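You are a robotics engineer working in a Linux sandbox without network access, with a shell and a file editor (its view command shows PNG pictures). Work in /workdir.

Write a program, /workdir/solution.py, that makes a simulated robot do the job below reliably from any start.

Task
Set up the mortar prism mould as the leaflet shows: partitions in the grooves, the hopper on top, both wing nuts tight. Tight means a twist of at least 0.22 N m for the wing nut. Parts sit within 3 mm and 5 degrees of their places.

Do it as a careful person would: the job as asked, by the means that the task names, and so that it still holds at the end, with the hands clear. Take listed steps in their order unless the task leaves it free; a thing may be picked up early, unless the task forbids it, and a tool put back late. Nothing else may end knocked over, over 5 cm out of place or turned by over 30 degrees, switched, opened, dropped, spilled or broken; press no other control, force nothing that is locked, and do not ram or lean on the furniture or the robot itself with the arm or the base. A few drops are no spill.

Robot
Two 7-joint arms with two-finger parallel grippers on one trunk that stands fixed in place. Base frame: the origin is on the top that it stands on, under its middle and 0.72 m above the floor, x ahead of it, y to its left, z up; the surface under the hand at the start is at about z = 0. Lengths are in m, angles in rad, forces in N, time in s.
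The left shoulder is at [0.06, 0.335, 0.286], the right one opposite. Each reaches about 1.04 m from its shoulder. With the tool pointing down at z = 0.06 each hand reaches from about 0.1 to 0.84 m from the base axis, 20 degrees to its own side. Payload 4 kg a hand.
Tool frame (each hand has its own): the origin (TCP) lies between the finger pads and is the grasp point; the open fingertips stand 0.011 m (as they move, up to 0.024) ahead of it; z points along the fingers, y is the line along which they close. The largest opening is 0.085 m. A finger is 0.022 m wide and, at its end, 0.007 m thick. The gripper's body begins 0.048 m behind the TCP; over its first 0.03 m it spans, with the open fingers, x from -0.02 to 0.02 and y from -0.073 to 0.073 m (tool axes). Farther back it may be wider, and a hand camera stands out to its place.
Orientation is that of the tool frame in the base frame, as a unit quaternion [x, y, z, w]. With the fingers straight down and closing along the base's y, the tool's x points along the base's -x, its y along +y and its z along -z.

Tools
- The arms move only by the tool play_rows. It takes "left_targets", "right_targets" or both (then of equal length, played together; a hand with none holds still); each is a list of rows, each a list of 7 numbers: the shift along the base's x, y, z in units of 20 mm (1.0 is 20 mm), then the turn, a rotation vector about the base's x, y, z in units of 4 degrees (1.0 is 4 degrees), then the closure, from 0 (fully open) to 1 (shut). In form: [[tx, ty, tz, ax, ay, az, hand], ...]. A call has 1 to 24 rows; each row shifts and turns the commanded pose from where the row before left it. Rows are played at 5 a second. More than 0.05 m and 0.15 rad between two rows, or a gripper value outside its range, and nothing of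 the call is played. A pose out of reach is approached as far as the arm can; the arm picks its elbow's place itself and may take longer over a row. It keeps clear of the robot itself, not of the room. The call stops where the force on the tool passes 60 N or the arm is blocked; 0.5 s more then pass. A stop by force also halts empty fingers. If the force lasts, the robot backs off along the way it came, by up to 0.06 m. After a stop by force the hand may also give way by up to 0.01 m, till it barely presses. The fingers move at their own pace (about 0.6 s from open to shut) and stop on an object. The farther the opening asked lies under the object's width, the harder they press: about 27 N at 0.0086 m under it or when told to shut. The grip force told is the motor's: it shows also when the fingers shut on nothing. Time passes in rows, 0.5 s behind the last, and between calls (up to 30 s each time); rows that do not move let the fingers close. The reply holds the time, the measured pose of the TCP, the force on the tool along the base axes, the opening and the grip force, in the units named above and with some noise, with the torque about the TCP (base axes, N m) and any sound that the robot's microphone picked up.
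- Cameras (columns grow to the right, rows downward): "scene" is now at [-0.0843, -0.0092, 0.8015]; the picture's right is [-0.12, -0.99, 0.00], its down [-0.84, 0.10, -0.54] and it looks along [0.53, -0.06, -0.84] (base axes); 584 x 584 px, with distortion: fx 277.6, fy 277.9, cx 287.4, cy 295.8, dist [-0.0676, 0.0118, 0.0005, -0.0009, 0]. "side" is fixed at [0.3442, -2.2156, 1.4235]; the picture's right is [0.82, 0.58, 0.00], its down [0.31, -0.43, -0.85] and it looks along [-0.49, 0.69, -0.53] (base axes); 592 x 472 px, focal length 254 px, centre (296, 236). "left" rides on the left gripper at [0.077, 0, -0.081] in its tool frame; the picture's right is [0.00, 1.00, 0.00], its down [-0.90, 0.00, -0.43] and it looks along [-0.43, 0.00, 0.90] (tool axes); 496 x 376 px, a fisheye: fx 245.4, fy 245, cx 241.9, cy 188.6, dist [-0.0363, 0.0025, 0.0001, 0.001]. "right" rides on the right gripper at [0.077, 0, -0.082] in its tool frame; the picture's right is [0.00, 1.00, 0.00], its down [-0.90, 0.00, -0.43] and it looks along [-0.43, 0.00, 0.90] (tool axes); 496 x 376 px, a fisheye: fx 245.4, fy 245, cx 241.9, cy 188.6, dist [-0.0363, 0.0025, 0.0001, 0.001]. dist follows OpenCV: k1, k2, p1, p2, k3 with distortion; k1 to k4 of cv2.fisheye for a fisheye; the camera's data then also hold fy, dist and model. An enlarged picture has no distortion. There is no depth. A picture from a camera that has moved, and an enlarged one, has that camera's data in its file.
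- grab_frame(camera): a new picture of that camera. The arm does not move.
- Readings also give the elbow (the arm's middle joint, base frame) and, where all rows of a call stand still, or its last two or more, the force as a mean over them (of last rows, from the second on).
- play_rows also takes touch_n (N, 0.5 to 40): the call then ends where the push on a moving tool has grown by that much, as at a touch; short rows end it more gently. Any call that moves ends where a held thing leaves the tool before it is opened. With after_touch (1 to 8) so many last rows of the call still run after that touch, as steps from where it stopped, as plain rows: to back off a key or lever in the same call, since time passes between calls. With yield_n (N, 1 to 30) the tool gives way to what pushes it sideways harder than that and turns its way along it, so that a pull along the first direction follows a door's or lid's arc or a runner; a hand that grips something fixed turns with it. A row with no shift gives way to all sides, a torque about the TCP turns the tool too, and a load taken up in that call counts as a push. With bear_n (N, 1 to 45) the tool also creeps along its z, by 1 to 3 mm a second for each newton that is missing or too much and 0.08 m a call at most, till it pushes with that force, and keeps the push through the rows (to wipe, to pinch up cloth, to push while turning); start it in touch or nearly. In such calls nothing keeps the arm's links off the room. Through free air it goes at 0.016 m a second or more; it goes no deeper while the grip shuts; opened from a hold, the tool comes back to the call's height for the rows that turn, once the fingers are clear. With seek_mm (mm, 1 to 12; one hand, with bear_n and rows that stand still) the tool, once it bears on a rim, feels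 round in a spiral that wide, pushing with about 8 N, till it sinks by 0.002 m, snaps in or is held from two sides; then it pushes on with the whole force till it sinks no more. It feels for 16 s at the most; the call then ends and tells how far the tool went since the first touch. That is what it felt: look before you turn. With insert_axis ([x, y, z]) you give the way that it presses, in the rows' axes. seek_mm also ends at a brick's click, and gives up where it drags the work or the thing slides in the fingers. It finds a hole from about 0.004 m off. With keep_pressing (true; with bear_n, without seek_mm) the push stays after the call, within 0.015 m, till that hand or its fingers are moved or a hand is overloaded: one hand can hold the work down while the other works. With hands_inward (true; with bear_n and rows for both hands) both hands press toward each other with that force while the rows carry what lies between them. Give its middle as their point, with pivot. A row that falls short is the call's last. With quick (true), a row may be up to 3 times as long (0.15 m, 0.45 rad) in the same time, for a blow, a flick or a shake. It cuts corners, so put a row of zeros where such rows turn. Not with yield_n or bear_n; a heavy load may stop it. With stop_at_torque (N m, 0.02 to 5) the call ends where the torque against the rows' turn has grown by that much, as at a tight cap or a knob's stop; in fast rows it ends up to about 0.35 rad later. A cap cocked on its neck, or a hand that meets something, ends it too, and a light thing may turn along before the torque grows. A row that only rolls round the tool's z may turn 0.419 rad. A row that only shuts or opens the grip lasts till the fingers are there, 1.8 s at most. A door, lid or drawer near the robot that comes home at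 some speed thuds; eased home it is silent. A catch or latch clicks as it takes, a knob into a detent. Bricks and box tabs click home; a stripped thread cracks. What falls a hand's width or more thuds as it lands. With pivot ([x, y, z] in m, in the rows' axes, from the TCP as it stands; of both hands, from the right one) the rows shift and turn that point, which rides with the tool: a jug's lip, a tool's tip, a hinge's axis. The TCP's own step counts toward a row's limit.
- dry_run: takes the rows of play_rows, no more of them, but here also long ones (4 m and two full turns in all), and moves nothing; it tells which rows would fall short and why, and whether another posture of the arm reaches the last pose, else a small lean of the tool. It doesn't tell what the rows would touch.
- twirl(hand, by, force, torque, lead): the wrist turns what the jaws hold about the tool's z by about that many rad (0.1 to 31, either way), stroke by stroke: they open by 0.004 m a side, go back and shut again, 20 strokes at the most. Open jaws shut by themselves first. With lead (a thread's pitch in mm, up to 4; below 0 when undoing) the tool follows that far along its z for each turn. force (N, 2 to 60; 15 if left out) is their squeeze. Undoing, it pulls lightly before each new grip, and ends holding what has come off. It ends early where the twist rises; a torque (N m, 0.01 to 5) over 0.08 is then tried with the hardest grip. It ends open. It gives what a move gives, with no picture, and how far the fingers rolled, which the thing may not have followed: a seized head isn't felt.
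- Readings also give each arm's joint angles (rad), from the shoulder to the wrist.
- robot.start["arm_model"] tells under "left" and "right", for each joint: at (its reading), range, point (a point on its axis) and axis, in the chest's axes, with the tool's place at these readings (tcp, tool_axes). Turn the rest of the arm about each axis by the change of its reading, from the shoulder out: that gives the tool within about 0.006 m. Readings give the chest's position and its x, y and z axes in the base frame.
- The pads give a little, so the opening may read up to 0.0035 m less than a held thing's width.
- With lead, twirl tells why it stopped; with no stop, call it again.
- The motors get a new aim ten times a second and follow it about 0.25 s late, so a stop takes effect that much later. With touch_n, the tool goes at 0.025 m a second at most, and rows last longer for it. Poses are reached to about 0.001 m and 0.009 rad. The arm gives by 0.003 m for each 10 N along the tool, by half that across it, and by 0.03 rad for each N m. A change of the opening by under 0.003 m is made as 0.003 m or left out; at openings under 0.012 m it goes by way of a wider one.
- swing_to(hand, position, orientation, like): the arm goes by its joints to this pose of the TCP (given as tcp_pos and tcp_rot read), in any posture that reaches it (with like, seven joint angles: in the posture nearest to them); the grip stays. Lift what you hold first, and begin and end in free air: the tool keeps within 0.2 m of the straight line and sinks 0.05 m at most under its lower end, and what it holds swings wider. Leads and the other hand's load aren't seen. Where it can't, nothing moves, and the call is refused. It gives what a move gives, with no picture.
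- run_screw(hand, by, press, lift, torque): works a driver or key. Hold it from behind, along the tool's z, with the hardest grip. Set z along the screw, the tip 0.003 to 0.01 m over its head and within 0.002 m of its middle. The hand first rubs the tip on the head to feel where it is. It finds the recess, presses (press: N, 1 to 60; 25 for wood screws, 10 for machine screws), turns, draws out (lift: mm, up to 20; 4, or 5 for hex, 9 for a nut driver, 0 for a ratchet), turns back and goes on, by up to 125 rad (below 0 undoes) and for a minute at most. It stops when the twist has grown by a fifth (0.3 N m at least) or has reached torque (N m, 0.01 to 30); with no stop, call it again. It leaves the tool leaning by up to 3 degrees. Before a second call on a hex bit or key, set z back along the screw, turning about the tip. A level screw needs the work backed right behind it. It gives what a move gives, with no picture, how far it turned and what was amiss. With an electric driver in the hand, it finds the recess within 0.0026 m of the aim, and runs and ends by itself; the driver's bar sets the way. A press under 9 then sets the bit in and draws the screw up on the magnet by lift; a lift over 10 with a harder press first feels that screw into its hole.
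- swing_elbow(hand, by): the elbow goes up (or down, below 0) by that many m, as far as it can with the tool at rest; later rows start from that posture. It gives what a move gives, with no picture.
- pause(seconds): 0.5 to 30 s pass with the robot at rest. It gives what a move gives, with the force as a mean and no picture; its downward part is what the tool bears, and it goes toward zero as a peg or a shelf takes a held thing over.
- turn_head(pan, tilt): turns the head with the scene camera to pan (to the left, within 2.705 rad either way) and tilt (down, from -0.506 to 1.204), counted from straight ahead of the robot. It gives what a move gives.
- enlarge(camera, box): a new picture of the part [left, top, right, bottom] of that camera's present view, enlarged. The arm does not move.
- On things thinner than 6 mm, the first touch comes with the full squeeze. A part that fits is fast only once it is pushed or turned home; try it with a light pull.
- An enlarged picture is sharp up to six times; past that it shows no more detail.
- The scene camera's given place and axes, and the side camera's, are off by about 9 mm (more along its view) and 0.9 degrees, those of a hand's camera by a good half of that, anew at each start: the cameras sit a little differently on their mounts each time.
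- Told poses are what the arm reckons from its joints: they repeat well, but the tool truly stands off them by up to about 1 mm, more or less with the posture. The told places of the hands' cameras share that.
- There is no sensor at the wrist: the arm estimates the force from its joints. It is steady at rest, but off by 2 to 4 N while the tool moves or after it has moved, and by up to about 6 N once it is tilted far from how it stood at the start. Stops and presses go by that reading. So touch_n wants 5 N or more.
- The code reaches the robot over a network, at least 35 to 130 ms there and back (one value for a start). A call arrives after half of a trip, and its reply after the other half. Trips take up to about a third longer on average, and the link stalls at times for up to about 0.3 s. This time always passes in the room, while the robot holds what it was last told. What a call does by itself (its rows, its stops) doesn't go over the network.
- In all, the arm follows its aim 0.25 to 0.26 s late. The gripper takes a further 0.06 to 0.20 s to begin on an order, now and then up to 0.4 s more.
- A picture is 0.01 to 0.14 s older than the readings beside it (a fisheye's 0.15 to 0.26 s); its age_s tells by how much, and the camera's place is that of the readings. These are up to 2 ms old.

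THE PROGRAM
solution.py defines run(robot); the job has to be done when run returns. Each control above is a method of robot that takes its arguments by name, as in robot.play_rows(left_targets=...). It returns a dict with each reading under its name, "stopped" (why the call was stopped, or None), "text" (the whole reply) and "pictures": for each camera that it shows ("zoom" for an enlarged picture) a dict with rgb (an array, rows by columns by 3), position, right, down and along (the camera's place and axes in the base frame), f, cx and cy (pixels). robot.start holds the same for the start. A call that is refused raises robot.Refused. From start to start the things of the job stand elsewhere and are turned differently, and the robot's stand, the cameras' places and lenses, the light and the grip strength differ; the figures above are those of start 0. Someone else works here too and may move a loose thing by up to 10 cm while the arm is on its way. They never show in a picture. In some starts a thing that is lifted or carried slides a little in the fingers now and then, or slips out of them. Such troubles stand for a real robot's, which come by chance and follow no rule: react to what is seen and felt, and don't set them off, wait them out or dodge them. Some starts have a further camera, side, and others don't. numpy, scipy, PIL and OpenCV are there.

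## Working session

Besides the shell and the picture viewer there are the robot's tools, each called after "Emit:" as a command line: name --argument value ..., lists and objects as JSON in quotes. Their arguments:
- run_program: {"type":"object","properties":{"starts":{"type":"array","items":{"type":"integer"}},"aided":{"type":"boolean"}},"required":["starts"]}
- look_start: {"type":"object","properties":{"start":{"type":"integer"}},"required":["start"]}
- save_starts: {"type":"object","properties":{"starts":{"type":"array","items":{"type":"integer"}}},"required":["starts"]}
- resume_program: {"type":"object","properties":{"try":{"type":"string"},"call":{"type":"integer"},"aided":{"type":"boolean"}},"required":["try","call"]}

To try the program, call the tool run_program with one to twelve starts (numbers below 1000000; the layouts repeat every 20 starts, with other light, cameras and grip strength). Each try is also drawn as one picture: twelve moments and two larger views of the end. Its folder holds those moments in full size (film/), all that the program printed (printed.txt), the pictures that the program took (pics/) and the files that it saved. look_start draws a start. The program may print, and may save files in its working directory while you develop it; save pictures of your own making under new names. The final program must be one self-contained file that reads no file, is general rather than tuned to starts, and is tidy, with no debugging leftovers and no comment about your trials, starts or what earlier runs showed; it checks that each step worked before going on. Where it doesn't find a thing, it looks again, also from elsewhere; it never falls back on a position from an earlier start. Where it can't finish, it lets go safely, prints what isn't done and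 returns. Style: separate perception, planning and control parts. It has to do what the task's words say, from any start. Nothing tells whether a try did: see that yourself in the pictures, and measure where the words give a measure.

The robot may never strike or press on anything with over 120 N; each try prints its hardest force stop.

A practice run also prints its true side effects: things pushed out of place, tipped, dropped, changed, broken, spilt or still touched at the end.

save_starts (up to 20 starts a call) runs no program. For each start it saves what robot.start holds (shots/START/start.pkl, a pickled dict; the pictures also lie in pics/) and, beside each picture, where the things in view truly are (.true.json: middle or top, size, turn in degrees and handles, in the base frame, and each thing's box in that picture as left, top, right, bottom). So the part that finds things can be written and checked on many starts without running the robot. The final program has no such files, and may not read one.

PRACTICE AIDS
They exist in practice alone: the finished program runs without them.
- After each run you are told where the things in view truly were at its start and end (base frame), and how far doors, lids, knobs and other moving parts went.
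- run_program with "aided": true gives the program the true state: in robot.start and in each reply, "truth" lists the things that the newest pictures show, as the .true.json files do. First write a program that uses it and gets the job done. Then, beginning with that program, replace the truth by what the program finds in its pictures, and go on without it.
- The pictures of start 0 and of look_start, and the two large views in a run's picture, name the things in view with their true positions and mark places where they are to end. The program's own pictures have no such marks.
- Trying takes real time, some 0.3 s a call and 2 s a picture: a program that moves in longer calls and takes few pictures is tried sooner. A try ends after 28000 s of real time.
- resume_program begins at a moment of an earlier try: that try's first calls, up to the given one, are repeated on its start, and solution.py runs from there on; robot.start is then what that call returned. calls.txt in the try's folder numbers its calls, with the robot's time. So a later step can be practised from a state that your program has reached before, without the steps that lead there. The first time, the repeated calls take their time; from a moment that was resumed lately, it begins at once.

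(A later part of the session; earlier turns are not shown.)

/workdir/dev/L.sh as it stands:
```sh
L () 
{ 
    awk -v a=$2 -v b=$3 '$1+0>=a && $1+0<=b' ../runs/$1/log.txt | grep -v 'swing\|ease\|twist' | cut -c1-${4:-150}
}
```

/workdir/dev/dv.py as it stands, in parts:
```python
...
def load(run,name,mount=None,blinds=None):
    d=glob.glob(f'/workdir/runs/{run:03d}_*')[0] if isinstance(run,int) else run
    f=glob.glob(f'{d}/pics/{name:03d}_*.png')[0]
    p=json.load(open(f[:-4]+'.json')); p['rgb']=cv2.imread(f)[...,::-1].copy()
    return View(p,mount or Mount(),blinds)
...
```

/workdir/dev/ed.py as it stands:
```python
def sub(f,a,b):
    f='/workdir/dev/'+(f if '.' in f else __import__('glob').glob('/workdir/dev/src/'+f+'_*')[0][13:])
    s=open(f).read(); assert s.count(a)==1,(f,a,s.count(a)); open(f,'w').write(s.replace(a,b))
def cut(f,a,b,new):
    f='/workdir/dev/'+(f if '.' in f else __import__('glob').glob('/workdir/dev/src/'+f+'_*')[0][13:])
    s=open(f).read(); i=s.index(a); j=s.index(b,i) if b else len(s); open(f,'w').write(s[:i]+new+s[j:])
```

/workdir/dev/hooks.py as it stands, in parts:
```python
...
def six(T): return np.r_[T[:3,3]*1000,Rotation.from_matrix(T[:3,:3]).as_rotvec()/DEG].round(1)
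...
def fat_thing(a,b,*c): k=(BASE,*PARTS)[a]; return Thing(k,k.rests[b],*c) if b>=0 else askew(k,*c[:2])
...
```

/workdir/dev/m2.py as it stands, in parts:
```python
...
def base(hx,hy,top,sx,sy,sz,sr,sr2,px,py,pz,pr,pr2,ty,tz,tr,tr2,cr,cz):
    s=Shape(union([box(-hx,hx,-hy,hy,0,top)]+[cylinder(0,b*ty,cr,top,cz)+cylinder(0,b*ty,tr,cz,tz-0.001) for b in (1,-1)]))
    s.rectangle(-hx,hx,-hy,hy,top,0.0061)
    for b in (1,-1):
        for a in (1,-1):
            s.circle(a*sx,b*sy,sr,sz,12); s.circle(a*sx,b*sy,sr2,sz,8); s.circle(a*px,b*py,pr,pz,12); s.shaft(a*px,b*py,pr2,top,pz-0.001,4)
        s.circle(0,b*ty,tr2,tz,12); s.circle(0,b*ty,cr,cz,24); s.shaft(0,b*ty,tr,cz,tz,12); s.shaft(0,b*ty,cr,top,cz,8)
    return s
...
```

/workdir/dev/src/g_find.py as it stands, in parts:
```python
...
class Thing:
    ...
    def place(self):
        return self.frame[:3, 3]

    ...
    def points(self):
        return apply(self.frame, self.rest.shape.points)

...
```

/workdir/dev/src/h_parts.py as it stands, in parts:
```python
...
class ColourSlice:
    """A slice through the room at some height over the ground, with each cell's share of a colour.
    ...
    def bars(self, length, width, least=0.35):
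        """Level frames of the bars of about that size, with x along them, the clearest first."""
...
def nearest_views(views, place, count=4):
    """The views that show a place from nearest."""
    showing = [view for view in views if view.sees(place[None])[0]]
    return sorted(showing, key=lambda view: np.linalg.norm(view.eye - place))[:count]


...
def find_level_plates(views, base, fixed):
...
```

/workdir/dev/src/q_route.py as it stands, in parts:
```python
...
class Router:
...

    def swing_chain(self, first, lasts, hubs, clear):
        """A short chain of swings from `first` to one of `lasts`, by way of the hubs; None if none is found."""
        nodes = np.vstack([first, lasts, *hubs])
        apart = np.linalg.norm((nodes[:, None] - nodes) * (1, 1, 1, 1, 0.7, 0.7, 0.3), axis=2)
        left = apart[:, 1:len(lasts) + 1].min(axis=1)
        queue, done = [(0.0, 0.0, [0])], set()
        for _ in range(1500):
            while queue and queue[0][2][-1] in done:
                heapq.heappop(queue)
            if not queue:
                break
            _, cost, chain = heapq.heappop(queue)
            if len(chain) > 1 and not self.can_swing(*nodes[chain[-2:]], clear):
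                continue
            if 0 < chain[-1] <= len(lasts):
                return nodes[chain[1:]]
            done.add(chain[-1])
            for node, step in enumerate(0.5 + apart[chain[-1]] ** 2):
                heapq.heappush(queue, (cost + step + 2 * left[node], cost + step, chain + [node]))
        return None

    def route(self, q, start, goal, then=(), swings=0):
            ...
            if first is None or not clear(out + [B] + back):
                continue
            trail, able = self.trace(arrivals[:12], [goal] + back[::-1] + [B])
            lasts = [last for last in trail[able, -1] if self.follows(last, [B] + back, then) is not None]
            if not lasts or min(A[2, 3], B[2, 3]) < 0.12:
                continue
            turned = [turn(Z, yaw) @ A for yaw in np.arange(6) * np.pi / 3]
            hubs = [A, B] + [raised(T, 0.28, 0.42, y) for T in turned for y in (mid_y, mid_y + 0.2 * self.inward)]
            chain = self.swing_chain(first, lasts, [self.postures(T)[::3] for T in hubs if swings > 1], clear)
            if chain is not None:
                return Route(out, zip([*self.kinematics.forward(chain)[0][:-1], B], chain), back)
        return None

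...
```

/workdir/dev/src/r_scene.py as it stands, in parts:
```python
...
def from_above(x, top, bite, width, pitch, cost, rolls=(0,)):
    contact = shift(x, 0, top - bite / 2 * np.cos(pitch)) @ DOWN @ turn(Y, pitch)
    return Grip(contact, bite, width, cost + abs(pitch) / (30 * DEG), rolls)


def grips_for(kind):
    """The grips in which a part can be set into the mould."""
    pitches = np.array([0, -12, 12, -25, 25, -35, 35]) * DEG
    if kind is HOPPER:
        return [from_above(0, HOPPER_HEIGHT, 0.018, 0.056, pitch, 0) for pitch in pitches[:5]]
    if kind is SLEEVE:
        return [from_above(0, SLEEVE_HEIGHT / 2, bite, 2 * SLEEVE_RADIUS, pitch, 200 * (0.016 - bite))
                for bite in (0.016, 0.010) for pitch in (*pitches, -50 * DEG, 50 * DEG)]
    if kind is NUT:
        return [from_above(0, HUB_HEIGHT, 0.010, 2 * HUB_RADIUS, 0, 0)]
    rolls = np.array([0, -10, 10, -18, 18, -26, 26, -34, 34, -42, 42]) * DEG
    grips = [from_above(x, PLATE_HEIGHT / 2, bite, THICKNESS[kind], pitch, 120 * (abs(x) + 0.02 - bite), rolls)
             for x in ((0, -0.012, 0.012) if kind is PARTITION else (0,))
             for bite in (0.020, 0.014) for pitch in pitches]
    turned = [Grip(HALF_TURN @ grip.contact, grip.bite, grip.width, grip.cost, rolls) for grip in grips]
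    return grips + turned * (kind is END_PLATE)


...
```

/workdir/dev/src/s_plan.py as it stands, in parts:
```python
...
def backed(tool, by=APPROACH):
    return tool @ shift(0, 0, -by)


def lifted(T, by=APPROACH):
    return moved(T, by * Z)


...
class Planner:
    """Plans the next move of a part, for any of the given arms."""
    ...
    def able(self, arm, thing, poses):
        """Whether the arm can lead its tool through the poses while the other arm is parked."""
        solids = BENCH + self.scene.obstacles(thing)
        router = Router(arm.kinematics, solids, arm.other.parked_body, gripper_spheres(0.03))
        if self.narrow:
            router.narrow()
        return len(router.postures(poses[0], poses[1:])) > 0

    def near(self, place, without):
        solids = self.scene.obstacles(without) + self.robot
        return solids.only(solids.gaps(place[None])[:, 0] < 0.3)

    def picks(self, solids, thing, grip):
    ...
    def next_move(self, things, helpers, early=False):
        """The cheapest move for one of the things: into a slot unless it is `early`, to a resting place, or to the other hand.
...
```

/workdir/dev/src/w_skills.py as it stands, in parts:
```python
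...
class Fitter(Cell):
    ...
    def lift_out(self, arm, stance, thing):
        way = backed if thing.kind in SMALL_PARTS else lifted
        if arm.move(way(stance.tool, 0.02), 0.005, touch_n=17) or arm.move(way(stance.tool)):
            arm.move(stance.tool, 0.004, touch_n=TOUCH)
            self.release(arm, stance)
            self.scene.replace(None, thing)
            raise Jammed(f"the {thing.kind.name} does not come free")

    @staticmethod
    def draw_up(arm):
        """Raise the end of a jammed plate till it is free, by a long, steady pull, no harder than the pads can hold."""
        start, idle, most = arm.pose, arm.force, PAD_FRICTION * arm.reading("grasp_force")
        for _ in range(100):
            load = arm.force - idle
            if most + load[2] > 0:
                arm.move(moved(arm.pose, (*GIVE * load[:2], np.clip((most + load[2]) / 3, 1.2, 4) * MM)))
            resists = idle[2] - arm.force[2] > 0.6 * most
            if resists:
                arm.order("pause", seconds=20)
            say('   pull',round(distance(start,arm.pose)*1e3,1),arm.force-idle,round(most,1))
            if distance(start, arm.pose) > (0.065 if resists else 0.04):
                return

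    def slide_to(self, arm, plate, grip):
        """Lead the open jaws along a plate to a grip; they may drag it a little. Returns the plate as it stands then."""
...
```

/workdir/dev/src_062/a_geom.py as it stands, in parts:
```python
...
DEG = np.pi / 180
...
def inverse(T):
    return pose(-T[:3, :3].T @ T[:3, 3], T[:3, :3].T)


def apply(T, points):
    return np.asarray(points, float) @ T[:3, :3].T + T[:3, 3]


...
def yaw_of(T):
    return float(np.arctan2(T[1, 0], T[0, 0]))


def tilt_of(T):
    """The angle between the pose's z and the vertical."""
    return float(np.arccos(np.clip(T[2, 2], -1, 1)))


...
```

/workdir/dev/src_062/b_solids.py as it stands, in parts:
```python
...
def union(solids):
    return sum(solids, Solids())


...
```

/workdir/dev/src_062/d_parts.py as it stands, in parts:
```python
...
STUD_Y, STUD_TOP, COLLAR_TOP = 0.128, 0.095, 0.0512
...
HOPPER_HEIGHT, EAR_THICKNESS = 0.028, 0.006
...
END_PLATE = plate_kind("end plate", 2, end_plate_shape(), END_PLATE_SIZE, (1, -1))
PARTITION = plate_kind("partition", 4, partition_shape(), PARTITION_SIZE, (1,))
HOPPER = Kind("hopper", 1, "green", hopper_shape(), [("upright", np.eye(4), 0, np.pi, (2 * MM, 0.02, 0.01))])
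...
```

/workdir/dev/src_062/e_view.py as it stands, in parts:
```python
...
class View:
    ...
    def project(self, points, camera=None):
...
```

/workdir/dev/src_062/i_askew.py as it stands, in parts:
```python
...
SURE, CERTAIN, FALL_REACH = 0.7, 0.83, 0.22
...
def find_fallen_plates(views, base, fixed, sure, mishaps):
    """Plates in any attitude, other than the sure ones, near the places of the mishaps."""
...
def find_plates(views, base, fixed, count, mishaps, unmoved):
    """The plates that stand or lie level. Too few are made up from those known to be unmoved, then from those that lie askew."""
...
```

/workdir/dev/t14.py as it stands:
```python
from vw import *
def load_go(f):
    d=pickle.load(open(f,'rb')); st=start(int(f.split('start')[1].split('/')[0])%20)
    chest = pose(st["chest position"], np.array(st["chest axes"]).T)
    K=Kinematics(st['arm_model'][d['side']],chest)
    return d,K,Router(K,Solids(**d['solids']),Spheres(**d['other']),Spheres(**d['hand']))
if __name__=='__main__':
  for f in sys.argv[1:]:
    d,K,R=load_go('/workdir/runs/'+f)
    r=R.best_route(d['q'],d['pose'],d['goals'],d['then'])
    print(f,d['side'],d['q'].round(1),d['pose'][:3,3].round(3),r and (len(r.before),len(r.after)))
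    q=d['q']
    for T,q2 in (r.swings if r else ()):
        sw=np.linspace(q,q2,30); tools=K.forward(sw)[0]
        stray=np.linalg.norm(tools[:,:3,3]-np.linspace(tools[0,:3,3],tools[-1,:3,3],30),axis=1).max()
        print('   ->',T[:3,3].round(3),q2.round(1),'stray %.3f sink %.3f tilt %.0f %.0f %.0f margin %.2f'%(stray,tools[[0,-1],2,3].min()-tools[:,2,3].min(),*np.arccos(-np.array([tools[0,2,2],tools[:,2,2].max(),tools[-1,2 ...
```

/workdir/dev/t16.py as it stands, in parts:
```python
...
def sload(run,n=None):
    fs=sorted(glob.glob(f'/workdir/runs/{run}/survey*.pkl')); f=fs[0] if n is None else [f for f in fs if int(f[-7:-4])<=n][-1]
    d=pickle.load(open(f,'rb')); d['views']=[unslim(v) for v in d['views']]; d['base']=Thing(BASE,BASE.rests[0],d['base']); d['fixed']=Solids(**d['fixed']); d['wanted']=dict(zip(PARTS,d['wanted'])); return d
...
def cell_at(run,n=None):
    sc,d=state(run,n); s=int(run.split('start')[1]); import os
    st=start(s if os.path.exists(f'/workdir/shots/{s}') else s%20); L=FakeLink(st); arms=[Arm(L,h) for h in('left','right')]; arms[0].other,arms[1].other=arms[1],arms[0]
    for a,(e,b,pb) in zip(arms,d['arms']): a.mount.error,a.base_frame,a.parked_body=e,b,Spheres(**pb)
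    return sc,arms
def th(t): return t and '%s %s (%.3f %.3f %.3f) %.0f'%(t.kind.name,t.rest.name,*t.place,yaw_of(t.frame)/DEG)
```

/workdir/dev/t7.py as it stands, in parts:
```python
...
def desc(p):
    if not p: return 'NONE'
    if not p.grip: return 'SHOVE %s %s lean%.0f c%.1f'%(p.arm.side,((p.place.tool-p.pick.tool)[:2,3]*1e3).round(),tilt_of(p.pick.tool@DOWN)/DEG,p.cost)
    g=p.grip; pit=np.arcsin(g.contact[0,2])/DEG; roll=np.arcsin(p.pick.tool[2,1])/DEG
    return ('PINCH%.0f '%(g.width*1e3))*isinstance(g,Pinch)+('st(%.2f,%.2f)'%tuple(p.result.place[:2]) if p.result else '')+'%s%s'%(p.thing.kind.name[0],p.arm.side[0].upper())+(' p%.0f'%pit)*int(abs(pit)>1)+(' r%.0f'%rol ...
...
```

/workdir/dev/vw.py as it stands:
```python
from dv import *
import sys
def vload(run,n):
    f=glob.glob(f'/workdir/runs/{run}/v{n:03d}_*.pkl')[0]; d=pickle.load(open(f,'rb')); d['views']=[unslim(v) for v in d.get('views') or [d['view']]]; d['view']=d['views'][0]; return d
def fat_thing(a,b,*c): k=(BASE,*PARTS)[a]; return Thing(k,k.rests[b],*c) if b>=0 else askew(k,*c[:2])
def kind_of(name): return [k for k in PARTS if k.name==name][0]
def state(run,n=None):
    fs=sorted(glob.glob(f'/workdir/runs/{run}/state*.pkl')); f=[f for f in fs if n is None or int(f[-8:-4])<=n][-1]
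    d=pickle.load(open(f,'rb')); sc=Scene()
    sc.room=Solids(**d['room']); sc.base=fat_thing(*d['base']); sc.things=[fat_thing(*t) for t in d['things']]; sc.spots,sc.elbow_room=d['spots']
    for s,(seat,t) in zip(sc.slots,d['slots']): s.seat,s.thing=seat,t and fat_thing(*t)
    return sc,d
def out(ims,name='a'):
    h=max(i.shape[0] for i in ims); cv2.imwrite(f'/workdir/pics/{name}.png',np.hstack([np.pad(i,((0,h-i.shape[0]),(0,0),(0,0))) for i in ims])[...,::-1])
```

```bash
cd /workdir/dev; export OMP_NUM_THREADS=1; python3 - <<'E'
from ed import *
sub('q','''    def swing_chain(self, first, lasts, hubs, clear):''','''    @staticmethod
    def unbending(q):
        """The postures by which a wrist that is bent backward straightens, rolls by half a turn, and bends the usual way."""
        rolled = q - np.pi * np.sign(q) * (0, 0, 0, 0, 1, 0, 1)
        postures = np.array([q, rolled, rolled])
        postures[:, 5] *= (0.1, -0.1, -1)
        return postures[:3 * (q[5] < 0)]

    def swing_chain(self, first, lasts, hubs, clear):''')
sub('q','''            chain = self.swing_chain(first, lasts, [self.postures(T)[::3] for T in hubs if swings > 1], clear)
''','''            hubs = [self.unbending(first)] + [self.postures(T)[::3] for T in hubs] if swings > 1 else []
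            chain = self.swing_chain(first, lasts, hubs, clear)
''')
E
python3 t14.py 065_start301/go0283.pkl 065_start301/go0284.pkl 065_start301/go0287.pkl; python3 - <<'E'
from t14 import *
d,K,R=load_go('/workdir/runs/065_start301/go0283.pkl'); print(K.limits.T,K.signs,K.hand)
E
source L.sh; F='grep -v misfit\|mould\|seated\|elbow'; L 065_start307 440 640 230 | $F | tail -22
```

```text
065_start301/go0283.pkl left [ 0.9  0.6 -0.5  1.8 -2.5 -0.8  1.5] [ 0.266 -0.092  0.122] (0, 0)
   -> [ 0.213 -0.302  0.203] [ 0.9  0.6 -0.5  1.8 -2.5 -0.1  1.5] stray 0.022 sink 0.000 tilt 11 44 44 margin 0.54 gap 0.050
   -> [0.42 0.13 0.28] [ 1.4  0.3  1.3  1.8 -0.5  1.2  1.2] stray 0.169 sink 0.000 tilt 44 55 11 margin 0.72 gap 0.050
   -> [0.282 0.307 0.28 ] [ 1.9  0.4  2.3  2.1 -0.3  1.3  0.6] stray 0.028 sink 0.007 tilt 11 11 0 margin 0.41 gap 0.029
065_start301/go0284.pkl left [ 0.9  0.6 -0.5  1.8 -2.5 -0.8  1.5] [ 0.266 -0.092  0.122] (1, 2)
   -> [ 0.219 -0.316  0.245] [ 0.9  0.6 -0.5  1.8 -2.6 -0.1  1.5] stray 0.026 sink 0.000 tilt 11 47 47 margin 0.50 gap 0.050
   -> [ 0.218 -0.316  0.244] [ 0.9  0.6 -0.5  1.8  0.6  0.1 -1.6] stray 0.029 sink 0.000 tilt 47 53 47 margin 0.78 gap 0.041
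   -> [ 0.42 -0.07  0.28] [ 0.6  0.5 -0.3  1.4  0.1  1.1  0.2] stray 0.063 sink 0.005 tilt 47 47 11 margin 0.92 gap 0.050
   -> [0.333 0.141 0.15 ] [ 0.2  0.7 -0.2  1.7 -0.1  1.4  2.7] stray 0.033 sink 0.000 tilt 11 35 35 margin 0.33 gap 0.050
065_start301/go0287.pkl left [ 0.9  0.6 -0.5  1.8 -2.5 -0.8  1.5] [ 0.266 -0.092  0.122] (0, 0)
   -> [ 0.214 -0.302  0.201] [ 0.9  0.6 -0.5  1.8 -2.5 -0.1  1.5] stray 0.022 sink 0.000 tilt 11 44 44 margin 0.54 gap 0.050
   -> [0.42 0.13 0.28] [ 1.4  0.3  1.3  1.8 -0.5  1.2  1.2] stray 0.169 sink 0.000 tilt 44 55 11 margin 0.72 gap 0.050
   -> [0.282 0.307 0.28 ] [ 1.9  0.4  2.3  2.1 -0.3  1.3  0.6] stray 0.028 sink 0.007 tilt 11 11 0 margin 0.41 gap 0.029
[[-3.0543 -2.1991 -3.0543  0.0349 -3.0543 -2.042  -3.0543]
 [ 3.0543  2.1991  3.0543  2.5307  3.0543  2.042   3.0543]] [-1.  1.  1.  1.  1.  1.  1.] 0.30950008130313766
 461 p99 750s survey hopper askew (0.3493 -0.2192 0.0396) 49 s0.89; sleeve upright (0.4453 -0.0786 0.0128) 0 s0.76; sleeve upright (0.4441 0.0060 0.0130) -0 s0.76; wing nut lying (0.5215 -0.0466 0.0089) -88 s0.81; wing nut lying (
 461 p99 750s ----
 465 p100 766s  see hopper askew (0.3495 -0.2188 0.0409) 49 s0.97 was [ 0.4  0.1  1.3 -0.  -0.3 -0. ]
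 465 p100 766s SETBACK Lost('no part for this step can be found and taken')
 522 p116 883s survey hopper askew (0.3506 -0.2182 0.0391) 49 s0.89; sleeve upright (0.4447 0.0062 0.0129) -0 s0.75; sleeve upright (0.4421 -0.0796 0.0130) -0 s0.72; wing nut lying (0.5039 -0.1482 0.0088) -15 s0.83; wing nut lying
 522 p116 883s ----
 526 p117 900s  see hopper askew (0.3498 -0.2190 0.0408) 49 s0.98 was [-1.1  0.1  1.7  0.3 -0.3  0.1]
 526 p117 900s SETBACK Lost('no part for this step can be found and taken')
 582 p133 984s survey hopper askew (0.3494 -0.2189 0.0393) 49 s0.93; sleeve upright (0.4439 0.0057 0.0128) -0 s0.80; sleeve upright (0.4456 -0.0788 0.0128) -0 s0.78; wing nut lying (0.5033 -0.1483 0.0088) -15 s0.79; wing nut lying
 582 p133 984s ----
 586 p134 1000s  see hopper askew (0.3498 -0.2189 0.0408) 49 s0.99 was [ 0.3 -0.3  1.5  0.3 -0.4  0.1]
 586 p134 1000s SETBACK Lost('no part for this step can be found and taken')
```

```bash
cd /workdir/dev; export OMP_NUM_THREADS=1; cat src/d_parts.py | sed -n 1,161p | grep -v '^$' | sed -n 1,125p; python3 - <<'E'
from t16 import *
d=vload('065_start307',100); v=d['views'][-1]
a=cv2.resize(v.rgb,(600,600))
s=sload('065_start303',177); vs=nearest_views(s['views'],np.array([.27,.06,.04]),2)
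ims=[a]
for v in vs:
    u=v.project(np.array([.27,.06,.04])).astype(int); p=np.pad(v.rgb,((150,150),(150,150),(0,0)))
    ims.append(cv2.resize(p[u[1]+20:u[1]+280,u[0]+20:u[0]+280],(600,600),interpolation=cv2.INTER_CUBIC))
out(ims)
E
```

```text
# ======================================================================
# The parts of the kit
# ======================================================================
BASE_HALF, BASE_TOP = (0.100, 0.145), 0.012
PIN_X, PIN_Y, PIN_TOP = 0.050, 0.087, 0.0263
STUD_Y, STUD_TOP, COLLAR_TOP = 0.128, 0.095, 0.0512
PLATE_HEIGHT = 0.040
END_PLATE_SIZE, PARTITION_SIZE = np.array([(0.180, 0.014, PLATE_HEIGHT), (0.166, 0.010, PLATE_HEIGHT)])
LEAFLET_LEAN, RACK_HEIGHT = 22 * DEG, 0.015
GROOVES, GROOVE_WIDTH, GROOVE_DEPTH = (-0.075, -0.025, 0.025, 0.075), 0.0114, 0.0036
HOPPER_HEIGHT, EAR_THICKNESS = 0.028, 0.006
SLEEVE_HEIGHT, SLEEVE_RADIUS = 0.026, 0.011
HUB_HEIGHT, HUB_RADIUS, NUT_HEIGHT, NUT_SPAN = 0.013, 0.009, 0.025, 0.042
SLEEVE_TOP = BASE_TOP + PLATE_HEIGHT + EAR_THICKNESS + SLEEVE_HEIGHT
LEDGES = 0.005, BASE_TOP + PLATE_HEIGHT + EAR_THICKNESS, BASE_TOP + PLATE_HEIGHT + HOPPER_HEIGHT
NUT_TRAVEL, PITCH = 7 * MM, 1.25 * MM
WING_THICKNESS = 0.0044
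WING = [(0.009, 0.003), (0.0138, 0.0043), (0.021, 0.015), (0.0205, 0.023), (0.0155, 0.025), (0.009, 0.0135)]
def base_shape():
    """The base plate. Origin: on the table under its middle; the studs lie along y."""
    hx, hy = BASE_HALF
    shape = Shape(box(-hx, hx, -hy, hy, 0, BASE_TOP - 0.5 * MM))
    shape.rectangle(-hx + 0.6 * MM, hx - 0.6 * MM, -hy + 0.6 * MM, hy - 0.6 * MM, BASE_TOP, 5 * MM, 0.4)
    for b in (-1, 1):
        y = b * STUD_Y
        shape.solids += cylinder(0, y, 0.008, 0, COLLAR_TOP) + cylinder(0, y, 0.004, 0, STUD_TOP - MM)
        shape.circle(0, y, 0.0031, STUD_TOP, 12)
        shape.circle(0, y, 0.008, COLLAR_TOP, 24)
        shape.shaft(0, y, 0.004, COLLAR_TOP, STUD_TOP, 12)
        shape.shaft(0, y, 0.008, BASE_TOP, COLLAR_TOP, 6, 0.5)
        for a in (-1, 1):
            shape.solids += cylinder(a * PIN_X, b * PIN_Y, 0.003, 0, PIN_TOP - 2 * MM)
            shape.circle(a * PIN_X, b * PIN_Y, 0.0017, PIN_TOP, 12)
            shape.circle(a * 0.085, b * 0.130, 0.00335, 0.0145, 16)
            shape.hole(a * 0.085, b * 0.130, 0.0016, 0.0145, 8)
    return shape
def end_plate_shape():
    """An end plate. Origin: its middle; x runs along it, z up, and the grooves face +y."""
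    hx, hy, hz = END_PLATE_SIZE / 2
    corners = [(-hx, hy), (-hx, -hy), (hx, -hy), (hx, hy)]
    solids = box(-hx, hx, -hy, hy - GROOVE_DEPTH, -hz, hz)
    for x in GROOVES[::-1]:
        a, b = x + GROOVE_WIDTH / 2, x - GROOVE_WIDTH / 2
        solids += box(corners[-1][0], a, 0, hy, -hz, hz)
        corners += [(a, hy), (a, hy - GROOVE_DEPTH), (b, hy - GROOVE_DEPTH), (b, hy)]
    shape = Shape(solids + box(corners[-1][0], -hx, 0, hy, -hz, hz))
    for z in (-hz, hz):
        shape.outline([(x, y, z) for x, y in corners], 2.5 * MM)
        for x in (-PIN_X, PIN_X):
            shape.hole(x, 0, 0.0034, z, 20)
    for x, y in corners:
        shape.line((x, y, -hz), (x, y, hz), 5 * MM, 0.6)
    return shape
def partition_shape():
    """A partition, with bevelled edges. Origin: its middle; x runs along it, z up."""
    half, bevel = PARTITION_SIZE / 2, MM
    shape = Shape(Solids([np.eye(4)], [half - bevel / 2], [False]))
    for i, a, b in itertools.product(range(3), (-1, 1), (-1, 1)):
        along, u, v = np.roll(np.eye(3), -i, axis=0) * [[1], [a], [b]]
        middle, end = (u + v) * (half - bevel / 2), along * (half - bevel)
        shape.line(middle - end, middle + end, min(end.sum() / 8, 3 * MM), 1.0, unit(u + v), (u - v) * bevel / 2)
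    return shape
def hopper_shape():
    """The hopper. Origin: the middle of its underside; the ears lie along x."""
    top, ear = HOPPER_HEIGHT, EAR_THICKNESS
    shape = Shape(union(box(a * 0.080, a * 0.086, -0.076, 0.076, 0, top)
                        + box(-0.086, 0.086, a * 0.070, a * 0.076, 0, top)
                        + box(-0.086, 0.086, a * 0.022, a * 0.028, 0, top)
                        + box(a * 0.086, a * 0.142, -0.014, 0.014, 0, ear) for a in (-1, 1)))
    shape.rectangle(-0.086, 0.086, -0.076, 0.076, top - 0.3 * MM, 5 * MM)
    for y0, y1 in ((-0.070, -0.028), (-0.022, 0.022), (0.028, 0.070)):
        shape.rectangle(0.080, -0.080, y0, y1, top - 0.3 * MM, 5 * MM)
    for a in (-1, 1):
        for b in (-1, 1):
            shape.line((a * 0.086, b * 0.0138, ear), (a * 0.142, b * 0.0138, ear))
        shape.line((a * 0.1418, -0.014, ear), (a * 0.1418, 0.014, ear))
        shape.hole(a * STUD_Y, 0, 0.005, ear, 20)
    return shape
def sleeve_shape():
    """A sleeve. Origin: its middle; z is its axis."""
    half = SLEEVE_HEIGHT / 2
    shape = Shape(cylinder(0, 0, SLEEVE_RADIUS, -half, half))
    for z in (-half, half):
        shape.circle(0, 0, SLEEVE_RADIUS - 0.1 * MM, z, 40)
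        shape.hole(0, 0, 0.0056, z, 20, 0.5)
    shape.shaft(0, 0, SLEEVE_RADIUS, -half, half, 10)
    return shape
def nut_shape():
    """A wing nut. Origin: the middle of its underside; z is its axis, the wings lie along x."""
    wing = (box(-0.0035, 0.0035, -0.0022, 0.0022, -0.0095, 0.0095).at(shift(0.0145, 0, 0.014) @ turn(Y, 0.54))
            + box(0.016, 0.0205, -0.0022, 0.0022, 0.015, 0.023))
    shape = Shape(cylinder(0, 0, HUB_RADIUS, 0, HUB_HEIGHT) + wing + wing.at(turn(Z, np.pi)))
    for z in (0, HUB_HEIGHT):
        shape.circle(0, 0, HUB_RADIUS - 0.25 * MM, z, 32)
        shape.hole(0, 0, 0.0047, z, 20, 0.7)
    shape.shaft(0, 0, HUB_RADIUS, 0, HUB_HEIGHT, 6)
    for a, y in itertools.product((-1, 1), (-0.0017, 0.0017)):
        for (x0, z0), (x1, z1) in zip(WING, WING[1:]):
            shape.line((a * x0, y, z0), (a * x1, y, z1), 1.5 * MM, 0.7)
    return shape
class Rest:
    """One way in which a part lies on the bench.
    `lay` is the part's pose in a level frame at `height`; the look repeats after the yaw `period`;
    `play` is how far it may be off this way of lying: in height, and in tilt about x and y.
    """
    def __init__(self, name, shape, lay, height, period, play):
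        self.name, self.lay, self.height, self.period, self.play = name, lay, height, period, play
        self.shape = Group([(shape, lay)])
        self.lowest = -self.shape.points[:, 2].min()
class Kind:
    """A kind of part: how many there are, its colour, its shape and the ways it can lie."""
    def __init__(self, name, count, colour, shape, rests):
        self.name, self.count, self.colour, self.shape = name, count, colour, shape
        self.rests = [Rest(label, shape, *details) for label, *details in rests]
        self.spheres = covering_spheres(shape.solids, 0.01)
def plate_kind(name, count, shape, size, faces):
    """`faces` are the quarter turns that lay the plate on a face that looks different."""
    rests = [("upright", np.eye(4), PLATE_HEIGHT / 2 + 3 * MM, len(faces) * np.pi, (5 * MM, 0.02, 0.002))]
    rests += [("flat", turn(X, face * np.pi / 2), size[1] / 2 + MM, np.pi, (4 * MM, 0.08, 0.03)) for face in faces]
    return Kind(name, count, None, shape, rests)
LEVEL = (0.3 * MM, 0.003, 0.003)
ON_SIDE = turn(X, np.pi / 2)
BASE = Kind("base", 1, "red", base_shape(), [("upright", np.eye(4), 0, np.pi, (0.1 * MM, 1e-4, 1e-4))])
END_PLATE = plate_kind("end plate", 2, end_plate_shape(), END_PLATE_SIZE, (1, -1))
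PARTITION = plate_kind("partition", 4, partition_shape(), PARTITION_SIZE, (1,))
```

View /workdir/pics/a.png

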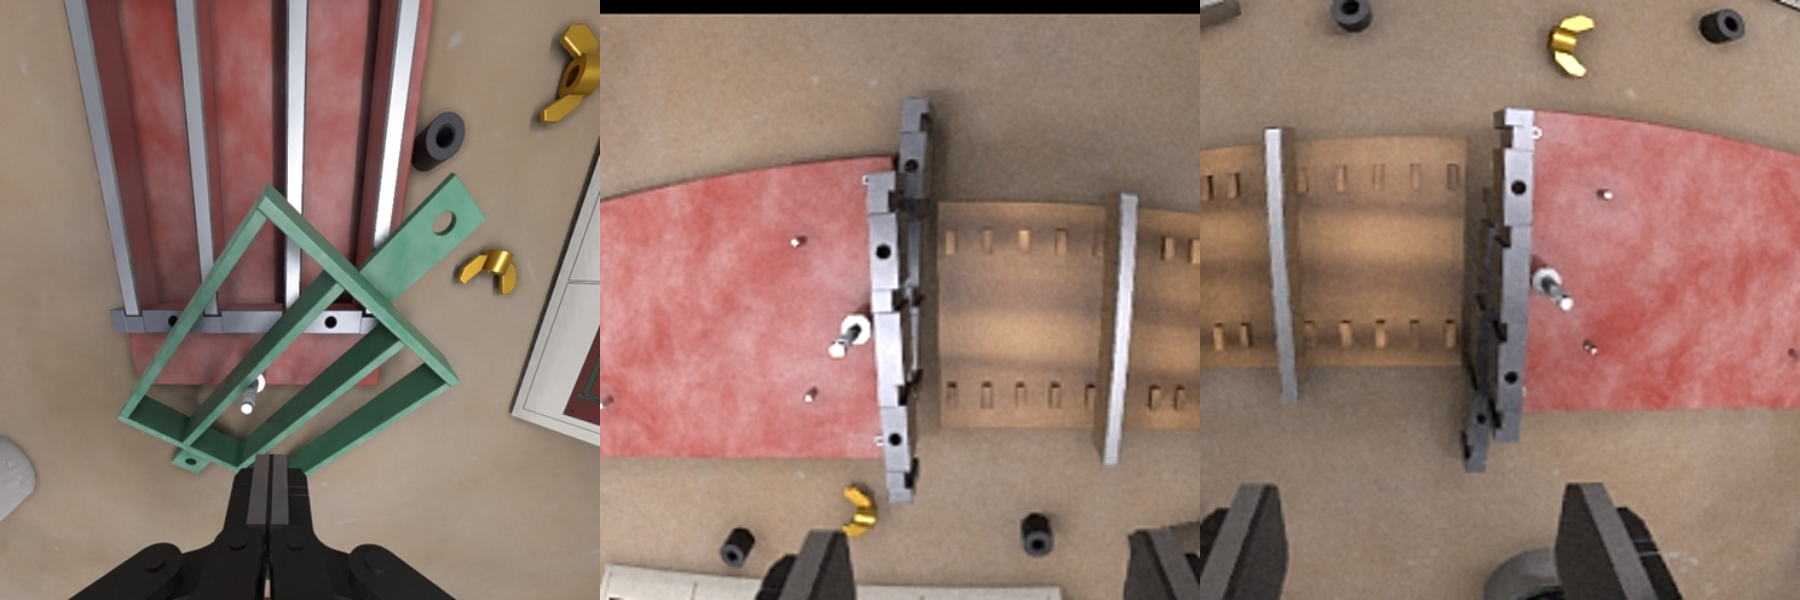

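```bash
cd /workdir/dev; export OMP_NUM_THREADS=1; python3 - <<'E'
from t16 import *
sc,arms=cell_at('065_start307',530)
h=[t for t in sc.things if t.kind is HOPPER][0]; print(th(h),six(h.pose),tilt_of(h.pose)/DEG)
print('stud in hopper',apply(inverse(h.pose)@sc.base.frame,np.array([[0,-STUD_Y,STUD_TOP],[0,-STUD_Y,0.04]]))*1e3)
P=Planner(sc,arms); solids=P.near(h.place,h)
for x in (0,-.015,.015,-.03,.03,-.045,.045):
  row=[]
  for bite in (.018,.012):
    for pitch in (0,-12,12,-25,25):
        g=from_above(x,HOPPER_HEIGHT,bite,.056,pitch*DEG,0)
        ps=list(P.picks(solids,h,g))
        row.append('%d/%d'%(len(ps),sum(P.able(a,h,[backed(p.tool),p.tool,lifted(p.tool)]) for p in ps for a in arms)))
  print(x,row)
E
grep -h -A3 "PLAN" ../runs/065_start306/log.txt | grep -B1 -A2 "w=0.05" | head; grep -h "lowered" ../runs/064_start29[235]/log.txt | cut -c1-120 | head -24
```

```text
hopper askew (0.351 -0.218 0.039) 49 [ 350.61 -218.23   39.08   18.28   -8.68   49.89] 19.597842944163393
stud in hopper [[  1.7785  25.3012  53.1495]
 [-12.4786  13.5939   1.3357]]
0 ['0/0', '0/0', '0/0', '0/0', '0/0', '0/0', '0/0', '0/0', '0/0', '0/0']
-0.015 ['0/0', '0/0', '2/2', '0/0', '2/2', '2/2', '0/0', '2/2', '0/0', '2/2']
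0.015 ['0/0', '2/2', '0/0', '2/2', '0/0', '2/2', '2/2', '0/0', '2/2', '0/0']
-0.03 ['2/2', '2/2', '2/2', '0/0', '2/2', '2/2', '2/2', '2/2', '0/0', '2/2']
0.03 ['2/2', '2/2', '2/2', '2/2', '0/0', '2/2', '2/2', '2/2', '2/2', '0/0']
-0.045 ['2/1', '2/2', '2/2', '2/2', '2/2', '2/2', '2/2', '2/2', '2/2', '2/2']
0.045 ['2/1', '2/2', '2/2', '2/2', '2/2', '2/2', '2/2', '2/2', '2/2', '2/2']
 388 p80 637s   swing right [ 0.2795 -0.3256  0.2001] [-1.1  0.6 -1.5  2.1  0.5  1.2 -0.7]
 392 p80 644s   grasp w=0.0560 20.8
 394 p80 646s    narrow or way out True
--
 470 p97 783s PLAN left slot pitch-12 roll0 bite18 open72 c2.9
 475 p97 790s   grasp w=0.0560 21.8
 482 p98 800s   held [-0.9  1.2 -0.2  0.  -0.1 -0.1] 0.97 327
 485 p99 802s   held [ 0.2 -0.3 -0.2 -0.1 -0.  -0.1] 0.97 327
  97 p24 150s   lowered [-0.1  0.3  0.1  0.1 -0.1 -0.4] [ 0.  -0.1 -7.3]
 133 p29 200s   lowered [-0.4  0.8 -0.2 -0.2  0.1 -0. ] [-1.2 -1.9 -6.9]
 172 p37 257s   lowered [ 0.   0.2  0.9 -0.  -0.1 -0.1] [-1.   1.8 -4.9]
 209 p45 308s   lowered [ 0.5 -0.1  0.  -0.1 -0.2 -0.4] [-1.1  0.7 -4.8]
 247 p53 366s   lowered [ 0.1 -0.1  0.4 -0.   0.2  0.1] [-0.6 -0.4 -4.8]
 285 p61 419s   lowered [-1.1 -0.2  0.4  0.3 -0.2 -0.2] [-1.4 -0.1 -3.8]
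 317 p65 465s   lowered [ 0.5 -0.2  0.4 -0.1  0.1  0.1] [ 0.1 -1.6 -2.3]
 348 p69 504s   lowered [ 0.3 -0.1  0.4  0.3 -0.4 -0. ] [-1.1  0.8  0.9]
 379 p73 542s   lowered [ 0.1  0.4  0.1 -0.2  0.1  0.1] [-0.7 -0.4  1.5]
 505 p99 716s   lowered [-0.3  0.2  0.6 -0.2  0.2  0.3] [-0.2  0.   0.4]
 642 p124 932s   lowered [0.3 0.1 0.1 0.  0.2 0.2] [ 0.6 -0.1 -1.2]
  97 p24 194s   lowered [-0.3 -0.3  0.4 -0.   0.1 -0.2] [-1.  -1.1 -5.1]
 136 p29 249s   lowered [-0.2 -0.2  0.7 -0.1 -0.1 -0.3] [ 0.9  1.3 -4.1]
 172 p37 302s   lowered [0.8 0.5 0.8 0.2 0.  0.2] [-0.8  1.5 -4.3]
 208 p45 350s   lowered [ 0.2  0.2  0.  -0.1  0.1 -0.3] [-0.1  2.5 -3.4]
 244 p53 401s   lowered [-0.8  0.1 -0.3 -0.1  0.3  0.1] [ 0.2  0.8 -4.2]
 280 p61 454s   lowered [-0.1 -0.1 -0.5  0.1  0.2 -0.1] [ 0.1  1.5 -3.5]
 311 p65 498s   lowered [ 0.  -0.2  0.1 -0.1 -0.1  0. ] [ 0.4 -0.2 -1.6]
 337 p69 529s   lowered [-0.1  0.2 -0.3 -0.  -0.4 -0.1] [-0.1 -0.4  2.5]
 363 p73 559s   lowered [-0.5  0.1 -0.8  0.2  0.3 -0.2] [ 1.3 -2.3  2.7]
 431 p82 661s   lowered [-0.3 -0.2  0.5 -0.1  0.3  0.1] [1.5 1.4 3.5]
 509 p93 771s   lowered [-0.5 -0.1  0.8  0.2  0.   0.1] [0.9 1.5 1.9]
 109 p23 224s   lowered [ 0.1 -0.4 -0.2  0.1  0.1 -0.1] [ 0.4  2.5 -4.8]
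 143 p28 273s   lowered [-0.5 -0.3  0.4  0.2  0.3 -0.4] [ 2.2  1.2 -4.4]
```

```bash
cd /workdir/dev; export OMP_NUM_THREADS=1; python3 - <<'E'
from ed import *
sub('r','''        return [from_above(0, HOPPER_HEIGHT, 0.018, 0.056, pitch, 0) for pitch in pitches[:5]]
''','''        return [from_above(x, HOPPER_HEIGHT, 0.018, 0.056, pitch, 120 * abs(x))
                for x in (0, -0.015, 0.015, -0.03, 0.03) for pitch in pitches[:5]]
''')
E
python3 - <<'E'
from t16 import *
sc,arms=cell_at('065_start307',530)
h=[t for t in sc.things if t.kind is HOPPER][0]
print(desc(Planner(sc,arms).next_move([h],arms)))
for n in (41,57,73):
    s=sload('065_start303',n); views,base,fixed=s['views'],s['base'],s['fixed']
    level=find_level_plates(views,base,fixed); print([(th(t),round(t.score,2)) for t in level if t.place[1]<.15])
    sure=[p for p in level if p.score>=SURE]
    for height in (0.012, 0.03, 0.05, 0.08):
        others=fixed+union(p.solids for p in sure)
        print(height,[(f[:3,3].round(3).tolist(),round(yaw_of(f)/DEG)) for f in ColourSlice(views,'steel',height,base,others).bars(.166,.028,.3) if abs(f[1,3]-.06)<.1])
    print([(th(t),round(t.score,2)) for t in find_fallen_plates(views,base,fixed,sure,np.array(s['mishaps']))])
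E
```

```text
hR p-25 r-12 x c4.4
[('partition upright (0.261 -0.752 0.025) 1', np.float64(0.45)), ('partition upright (0.287 -0.705 0.041) 1', np.float64(0.38)), ('partition upright (0.226 -0.549 0.029) 0', np.float64(0.31)), ('end plate upright (0.502 -0.704 0.033) -90', np.float64(0.41)), ('partition flat (0.376 -0.687 0.009) 2', np.float64(0.34)), ('partition flat (0.215 -0.683 0.010) -2', np.float64(0.3)), ('partition flat (0.226 -0.625 0.011) -6', np.float64(0.28)), ('partition flat (0.233 -0.553 0.018) 1', np.float64(0.27)), ('partition flat (0.410 -0.627 0.009) 4', np.float64(0.24)), ('partition flat (0.415 -0.563 0.008) -2', np.float64(0.24))]
0.012 []
0.03 [([0.503, 0.085, 0.03], -93)]
0.05 []
0.08 [([0.289, 0.057, 0.08], -3)]
[('end plate askew (0.287 0.058 0.059) 1', np.float64(0.79)), ('partition askew (0.283 0.058 0.080) -7', np.float64(0.6))]
[('partition upright (0.261 -0.749 0.026) 2', np.float64(0.43)), ('partition upright (0.501 -0.161 0.030) -89', np.float64(0.2)), ('partition upright (0.278 -0.719 0.020) 0', np.float64(0.43)), ('partition upright (0.421 -0.546 0.034) 0', np.float64(0.27)), ('partition flat (0.407 -0.685 0.009) 2', np.float64(0.32)), ('partition flat (0.227 -0.683 0.011) -6', np.float64(0.3)), ('partition flat (0.225 -0.621 0.009) -2', np.float64(0.36)), ('end plate flat (0.425 -0.577 0.008) -1', np.float64(0.32)), ('partition flat (0.228 -0.563 0.010) -0', np.float64(0.24)), ('partition flat (0.416 -0.618 0.020) -171', np.float64(0.29))]
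0.012 []
0.03 [([0.504, 0.081, 0.03], -93)]
0.05 []
0.08 [([0.289, 0.057, 0.08], -3)]
[('end plate askew (0.287 0.059 0.060) 1', np.float64(0.8)), ('partition askew (0.284 0.070 0.064) 3', np.float64(0.59))]
[('partition upright (0.307 -0.752 0.024) -179', np.float64(0.4)), ('partition upright (0.274 -0.723 0.026) 0', np.float64(0.37)), ('end plate upright (0.243 0.071 0.032) 3', np.float64(0.39)), ('end plate flat (0.237 -0.687 0.007) 0', np.float64(0.23)), ('end plate flat (0.237 -0.629 0.009) -0', np.float64(0.24)), ('partition flat (0.407 -0.687 0.012) 2', np.float64(0.25)), ('partition flat (0.412 -0.551 0.016) 2', np.float64(0.24)), ('partition flat (0.410 -0.631 0.007) -177', np.float64(0.26)), ('partition flat (0.228 -0.575 0.006) 2', np.float64(0.29))]
0.012 []
0.03 [([0.505, 0.085, 0.03], -93)]
0.05 [([0.236, 0.064, 0.05], 0)]
0.08 [([0.289, 0.057, 0.08], -3)]
[('end plate askew (0.288 0.068 0.061) 1', np.float64(0.64)), ('partition askew (0.281 0.068 0.060) -0', np.float64(0.54)), ('end plate askew (0.287 0.058 0.060) 1', np.float64(0.72)), ('partition askew (0.279 0.067 0.064) 1', np.float64(0.53))]
```

```bash
cd /workdir/dev; export OMP_NUM_THREADS=1; cat > t21.py <<'E'
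from t16 import *
import os
G=globals(); _borne=borne
fs=sorted(glob.glob('/workdir/runs/0[56]*/survey*.pkl'))[int(sys.argv[1])::2]
for f in fs:
    d=pickle.load(open(f,'rb'))
    if not d.get('mishaps') or not (d['wanted'][0]+d['wanted'][1]) or 'unmoved' not in d: continue
    run=f.split('/')[-2]; s=sload(run,int(f[-7:-4])); notes=[]
    def spy(thing,others):
        r=_borne(thing,others)
        if not r and thing.score>.6: notes.append((th(thing),round(float(thing.score),2),round(float(thing.points[:,2].min()),3),min([round(float(np.linalg.norm(x['centre']-thing.place)),3) for x in (s.get('truth') or {}).values() if 'plate' in x['name']],default=None)))
        return r
    find_plates.__globals__['borne']=spy
    try: find_plates(s['views'],s['base'],s['fixed'],s['wanted'][END_PLATE]+s['wanted'][PARTITION],s['mishaps'],[fat_thing(*t) for t in s['unmoved']])
    except Exception as e: notes.append(repr(e))
    print(run,f[-7:-4],notes,flush=True)
E
(python3 t21.py 0 > /tmp/b0 2>&1 &) ; (python3 t21.py 1 > /tmp/b1 2>&1 &); source L.sh; grep -n "misfit partition\|lowered\|pushed\|SETB\|nosed\|felt\|PLAN\|stuck" ../runs/065_start316/log.txt | cut -d: -f2- | awk '$1>200 && $1<420' | cut -c1-140
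```

```text
 211 p48 352s PLAN left edges pitch0 roll-7 bite6 open58 c11.2
 218 p48 366s    felt for it -5.1 [-0.6 -0.2  3. ] 0.0224
 261 p53 430s PLAN right slot pitch-35 roll1 bite20 open30 c3.1
 279 p55 454s   lowered [-0.5  0.1  0.   0.1  0.2  0. ] [ 1.3  1.7 -5.2]
 292 p57 470s PLAN left slot pitch0 roll2 bite20 open26 c1.5
 311 p61 495s    nosed [-2.9 -0.5 -1.6 -0.3 -3.1  0.2] [-0.9  0.  -4.4] [-0.19, -0.11, -0.06]
 312 p61 500s    felt [-0.1  0.  -8.3  0.   0.1  0.1] [-0.6  0.4 -5. ] [-0.03, 0.22, 0.04]
 314 p62 503s   lowered [-0.7  0.4  2.1  0.   0.1  0.1] [ 0.2  0.7 -6.5]
 315 p62 504s    pushed [-0.3  0.3  2.1  0.2  0.1  0.1] [ 0.9  0.9 -5.6]
 320 p63 508s   misfit partition [ 0.4786  0.348  -1.3706] 0.7
 329 p65 518s PLAN left slot pitch0 roll-1 bite20 open26 c1.6
 347 p69 545s    nosed [-1.4 -0.6 -0.9  0.  -3.5 -0. ] [-0.6 -2.7 -4.7] [0.21, 0.07, -0.15]
 348 p69 550s    felt [-0.3  0.6 -9.   0.   0.   0.2] [-0.1 -0.9 -3.7] [-0.14, 0.11, 0.01]
 350 p70 553s   lowered [-0.4  0.6  0.5  0.1  0.1  0.2] [ 0.  -0.3 -4.6]
 351 p70 554s    pushed [-0.4  0.6  0.4  0.1  0.1  0.2] [-1.5  2.6  5.9]
 356 p71 558s   misfit partition [ 0.2495 -0.5053  0.2773] 0.8
 365 p73 568s PLAN left slot pitch0 roll-0 bite20 open26 c1.7
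 383 p77 592s    nosed [-2.7 -0.5 -1.4 -0.2 -3.5  0.1] [-0.5 -0.9 -5.3] [-0.1, 0.06, -0.04]
 384 p77 597s    felt [-1.1  0.3 -8.8 -0.1  0.5  0.2] [-1.8  0.3 -6. ] [0.1, 0.17, 0.09]
 386 p78 600s   lowered [ 0.1  0.3  0.8  0.  -0.1  0.1] [ 0.3  0.3 -4.7]
 387 p78 601s    pushed [ 0.4 -0.1  0.7  0.  -0.1 -0.1] [-3.5  3.6  4.5]
 392 p79 605s   misfit partition [-0.6536 -0.6945  0.0247] 0.4
 400 p81 613s PLAN left slot pitch0 roll2 bite20 open26 c2.0
 417 p85 643s    nosed [-0.1 -1.3 -1.1  0.  -3.4 -0.2] [-0.3 -3.  -4.3] [-0.26, 0.07, -0.11]
 418 p85 648s    felt [-0.4  0.3 -7.7 -0.2  0.1 -0.1] [-1.7 -3.4 -2.8] [-0.12, 0.18, -0.01]
```

```bash
cd /workdir/dev; export OMP_NUM_THREADS=1; source L.sh; L 065_start316 418 530 150 | grep -v "elbow\|mould" | head -40; ls ../runs/065_start316/film; python3 - <<'E'
from t16 import *
import os
fs=sorted(glob.glob('/workdir/runs/065_start316/v*seated*')); print([os.path.basename(f) for f in fs][-14:])
E
```

```text
 418 p85 648s    felt [-0.4  0.3 -7.7 -0.2  0.1 -0.1] [-1.7 -3.4 -2.8] [-0.12, 0.18, -0.01]
 419 p86 648s      truth [([0.41, -0.092, 0.065], 89.0, 1)] [ 0.4106 -0.0915  0.0645]
 423 p86 653s   lowered [ 1.2  0.8 11.5 -0.2 -0.3 -0.4] [-0.4 -0.8 -4.3]
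 424 p86 655s    pushed [ 1.3  1.   3.8 -0.1 -0.1 -0.5] [ 1.3 -0.6 -3.9]
 429 p87 659s   misfit partition [ 0.7256 -0.1042 -0.7345] 0.8
 429 p87 659s   seated? partition 0.9 157
 429 p87 659s ----
 436 p88 672s  see hopper upright (0.2766 -0.3419 0.0003) -4 s0.98 was [ 2.4  0.4 -1.9  0.  -0.3  0.2]
 436 p88 672s PLAN right slot pitch-12 roll0 bite18 open72 c1.5
 441 p88 679s   grasp w=0.0562 29.6
 444 p88 683s INJECT hopper 4 15 [ 284.9 -302.9  122.8    0.6   -1.7    9.9]
 447 p88 686s SETBACK Lost('the hopper slipped out of the jaws')
 504 p104 760s   misfit hopper [ 0.0551  0.2067 -4.9888] 1.0
 504 p104 760s   seated? hopper 0.41 893
 504 p104 760s survey hopper askew (0.2880 -0.3046 0.0075) -0 s0.86; sleeve upright (0.5100 0.1322 0.0125) 0 s0.82; sleeve upright (0.4650 -0.0653 0.0
 504 p104 760s   TRUE partition plate [0.411, -0.094, 0.036] 89.0 1 ('upright', array([-1.,  2., -5.]))
 504 p104 760s   TRUE grooved end plate [0.334, -0.005, 0.032] 91.0 1 ('upright', array([ 0.,  0., -0.]))
 504 p104 760s ----
 508 p105 773s  see hopper askew (0.2868 -0.3042 0.0069) -0 s0.99 was [-1.2  0.3 -0.6 -0.2 -0.5 -0.2]
 508 p105 773s PLAN right slot pitch-12 roll-5 bite18 open72 c1.6
 513 p105 781s   grasp w=0.0562 29.1
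 520 p106 789s   held [-0.1  0.4 -0.2 -0.3  0.3  0. ] 0.94 309
 523 p107 791s   held [-0.1 -0.1  0.3  0.1 -0.  -0. ] 0.96 309
 525 p107 796s   lowered [ 0.3 -0.5  0.6 -0.2 -0.1  0.1] [ 0.  -0.9 -0.9]
 530 p108 799s   misfit hopper [0.6527 0.1872 0.4142] 0.1
 530 p108 799s   seated? hopper 0.97 412
 530 p108 799s ----
00_0s.png
01_34s.png
02_99s.png
03_155s.png
04_214s.png
05_299s.png
06_365s.png
07_500s.png
08_629s.png
09_760s.png
10_891s.png
11_1004s.png
['v020_seated1.pkl', 'v025_seated0.pkl', 'v043_seated1.pkl', 'v056_seated1.pkl', 'v063_seated2.pkl', 'v071_seated3.pkl', 'v079_seated4.pkl', 'v087_seated5.pkl', 'v104_seated6.pkl', 'v108_seated6.pkl', 'v112_seated7.pkl', 'v116_seated8.pkl', 'v120_seated9.pkl', 'v128_seated10.pkl']
```

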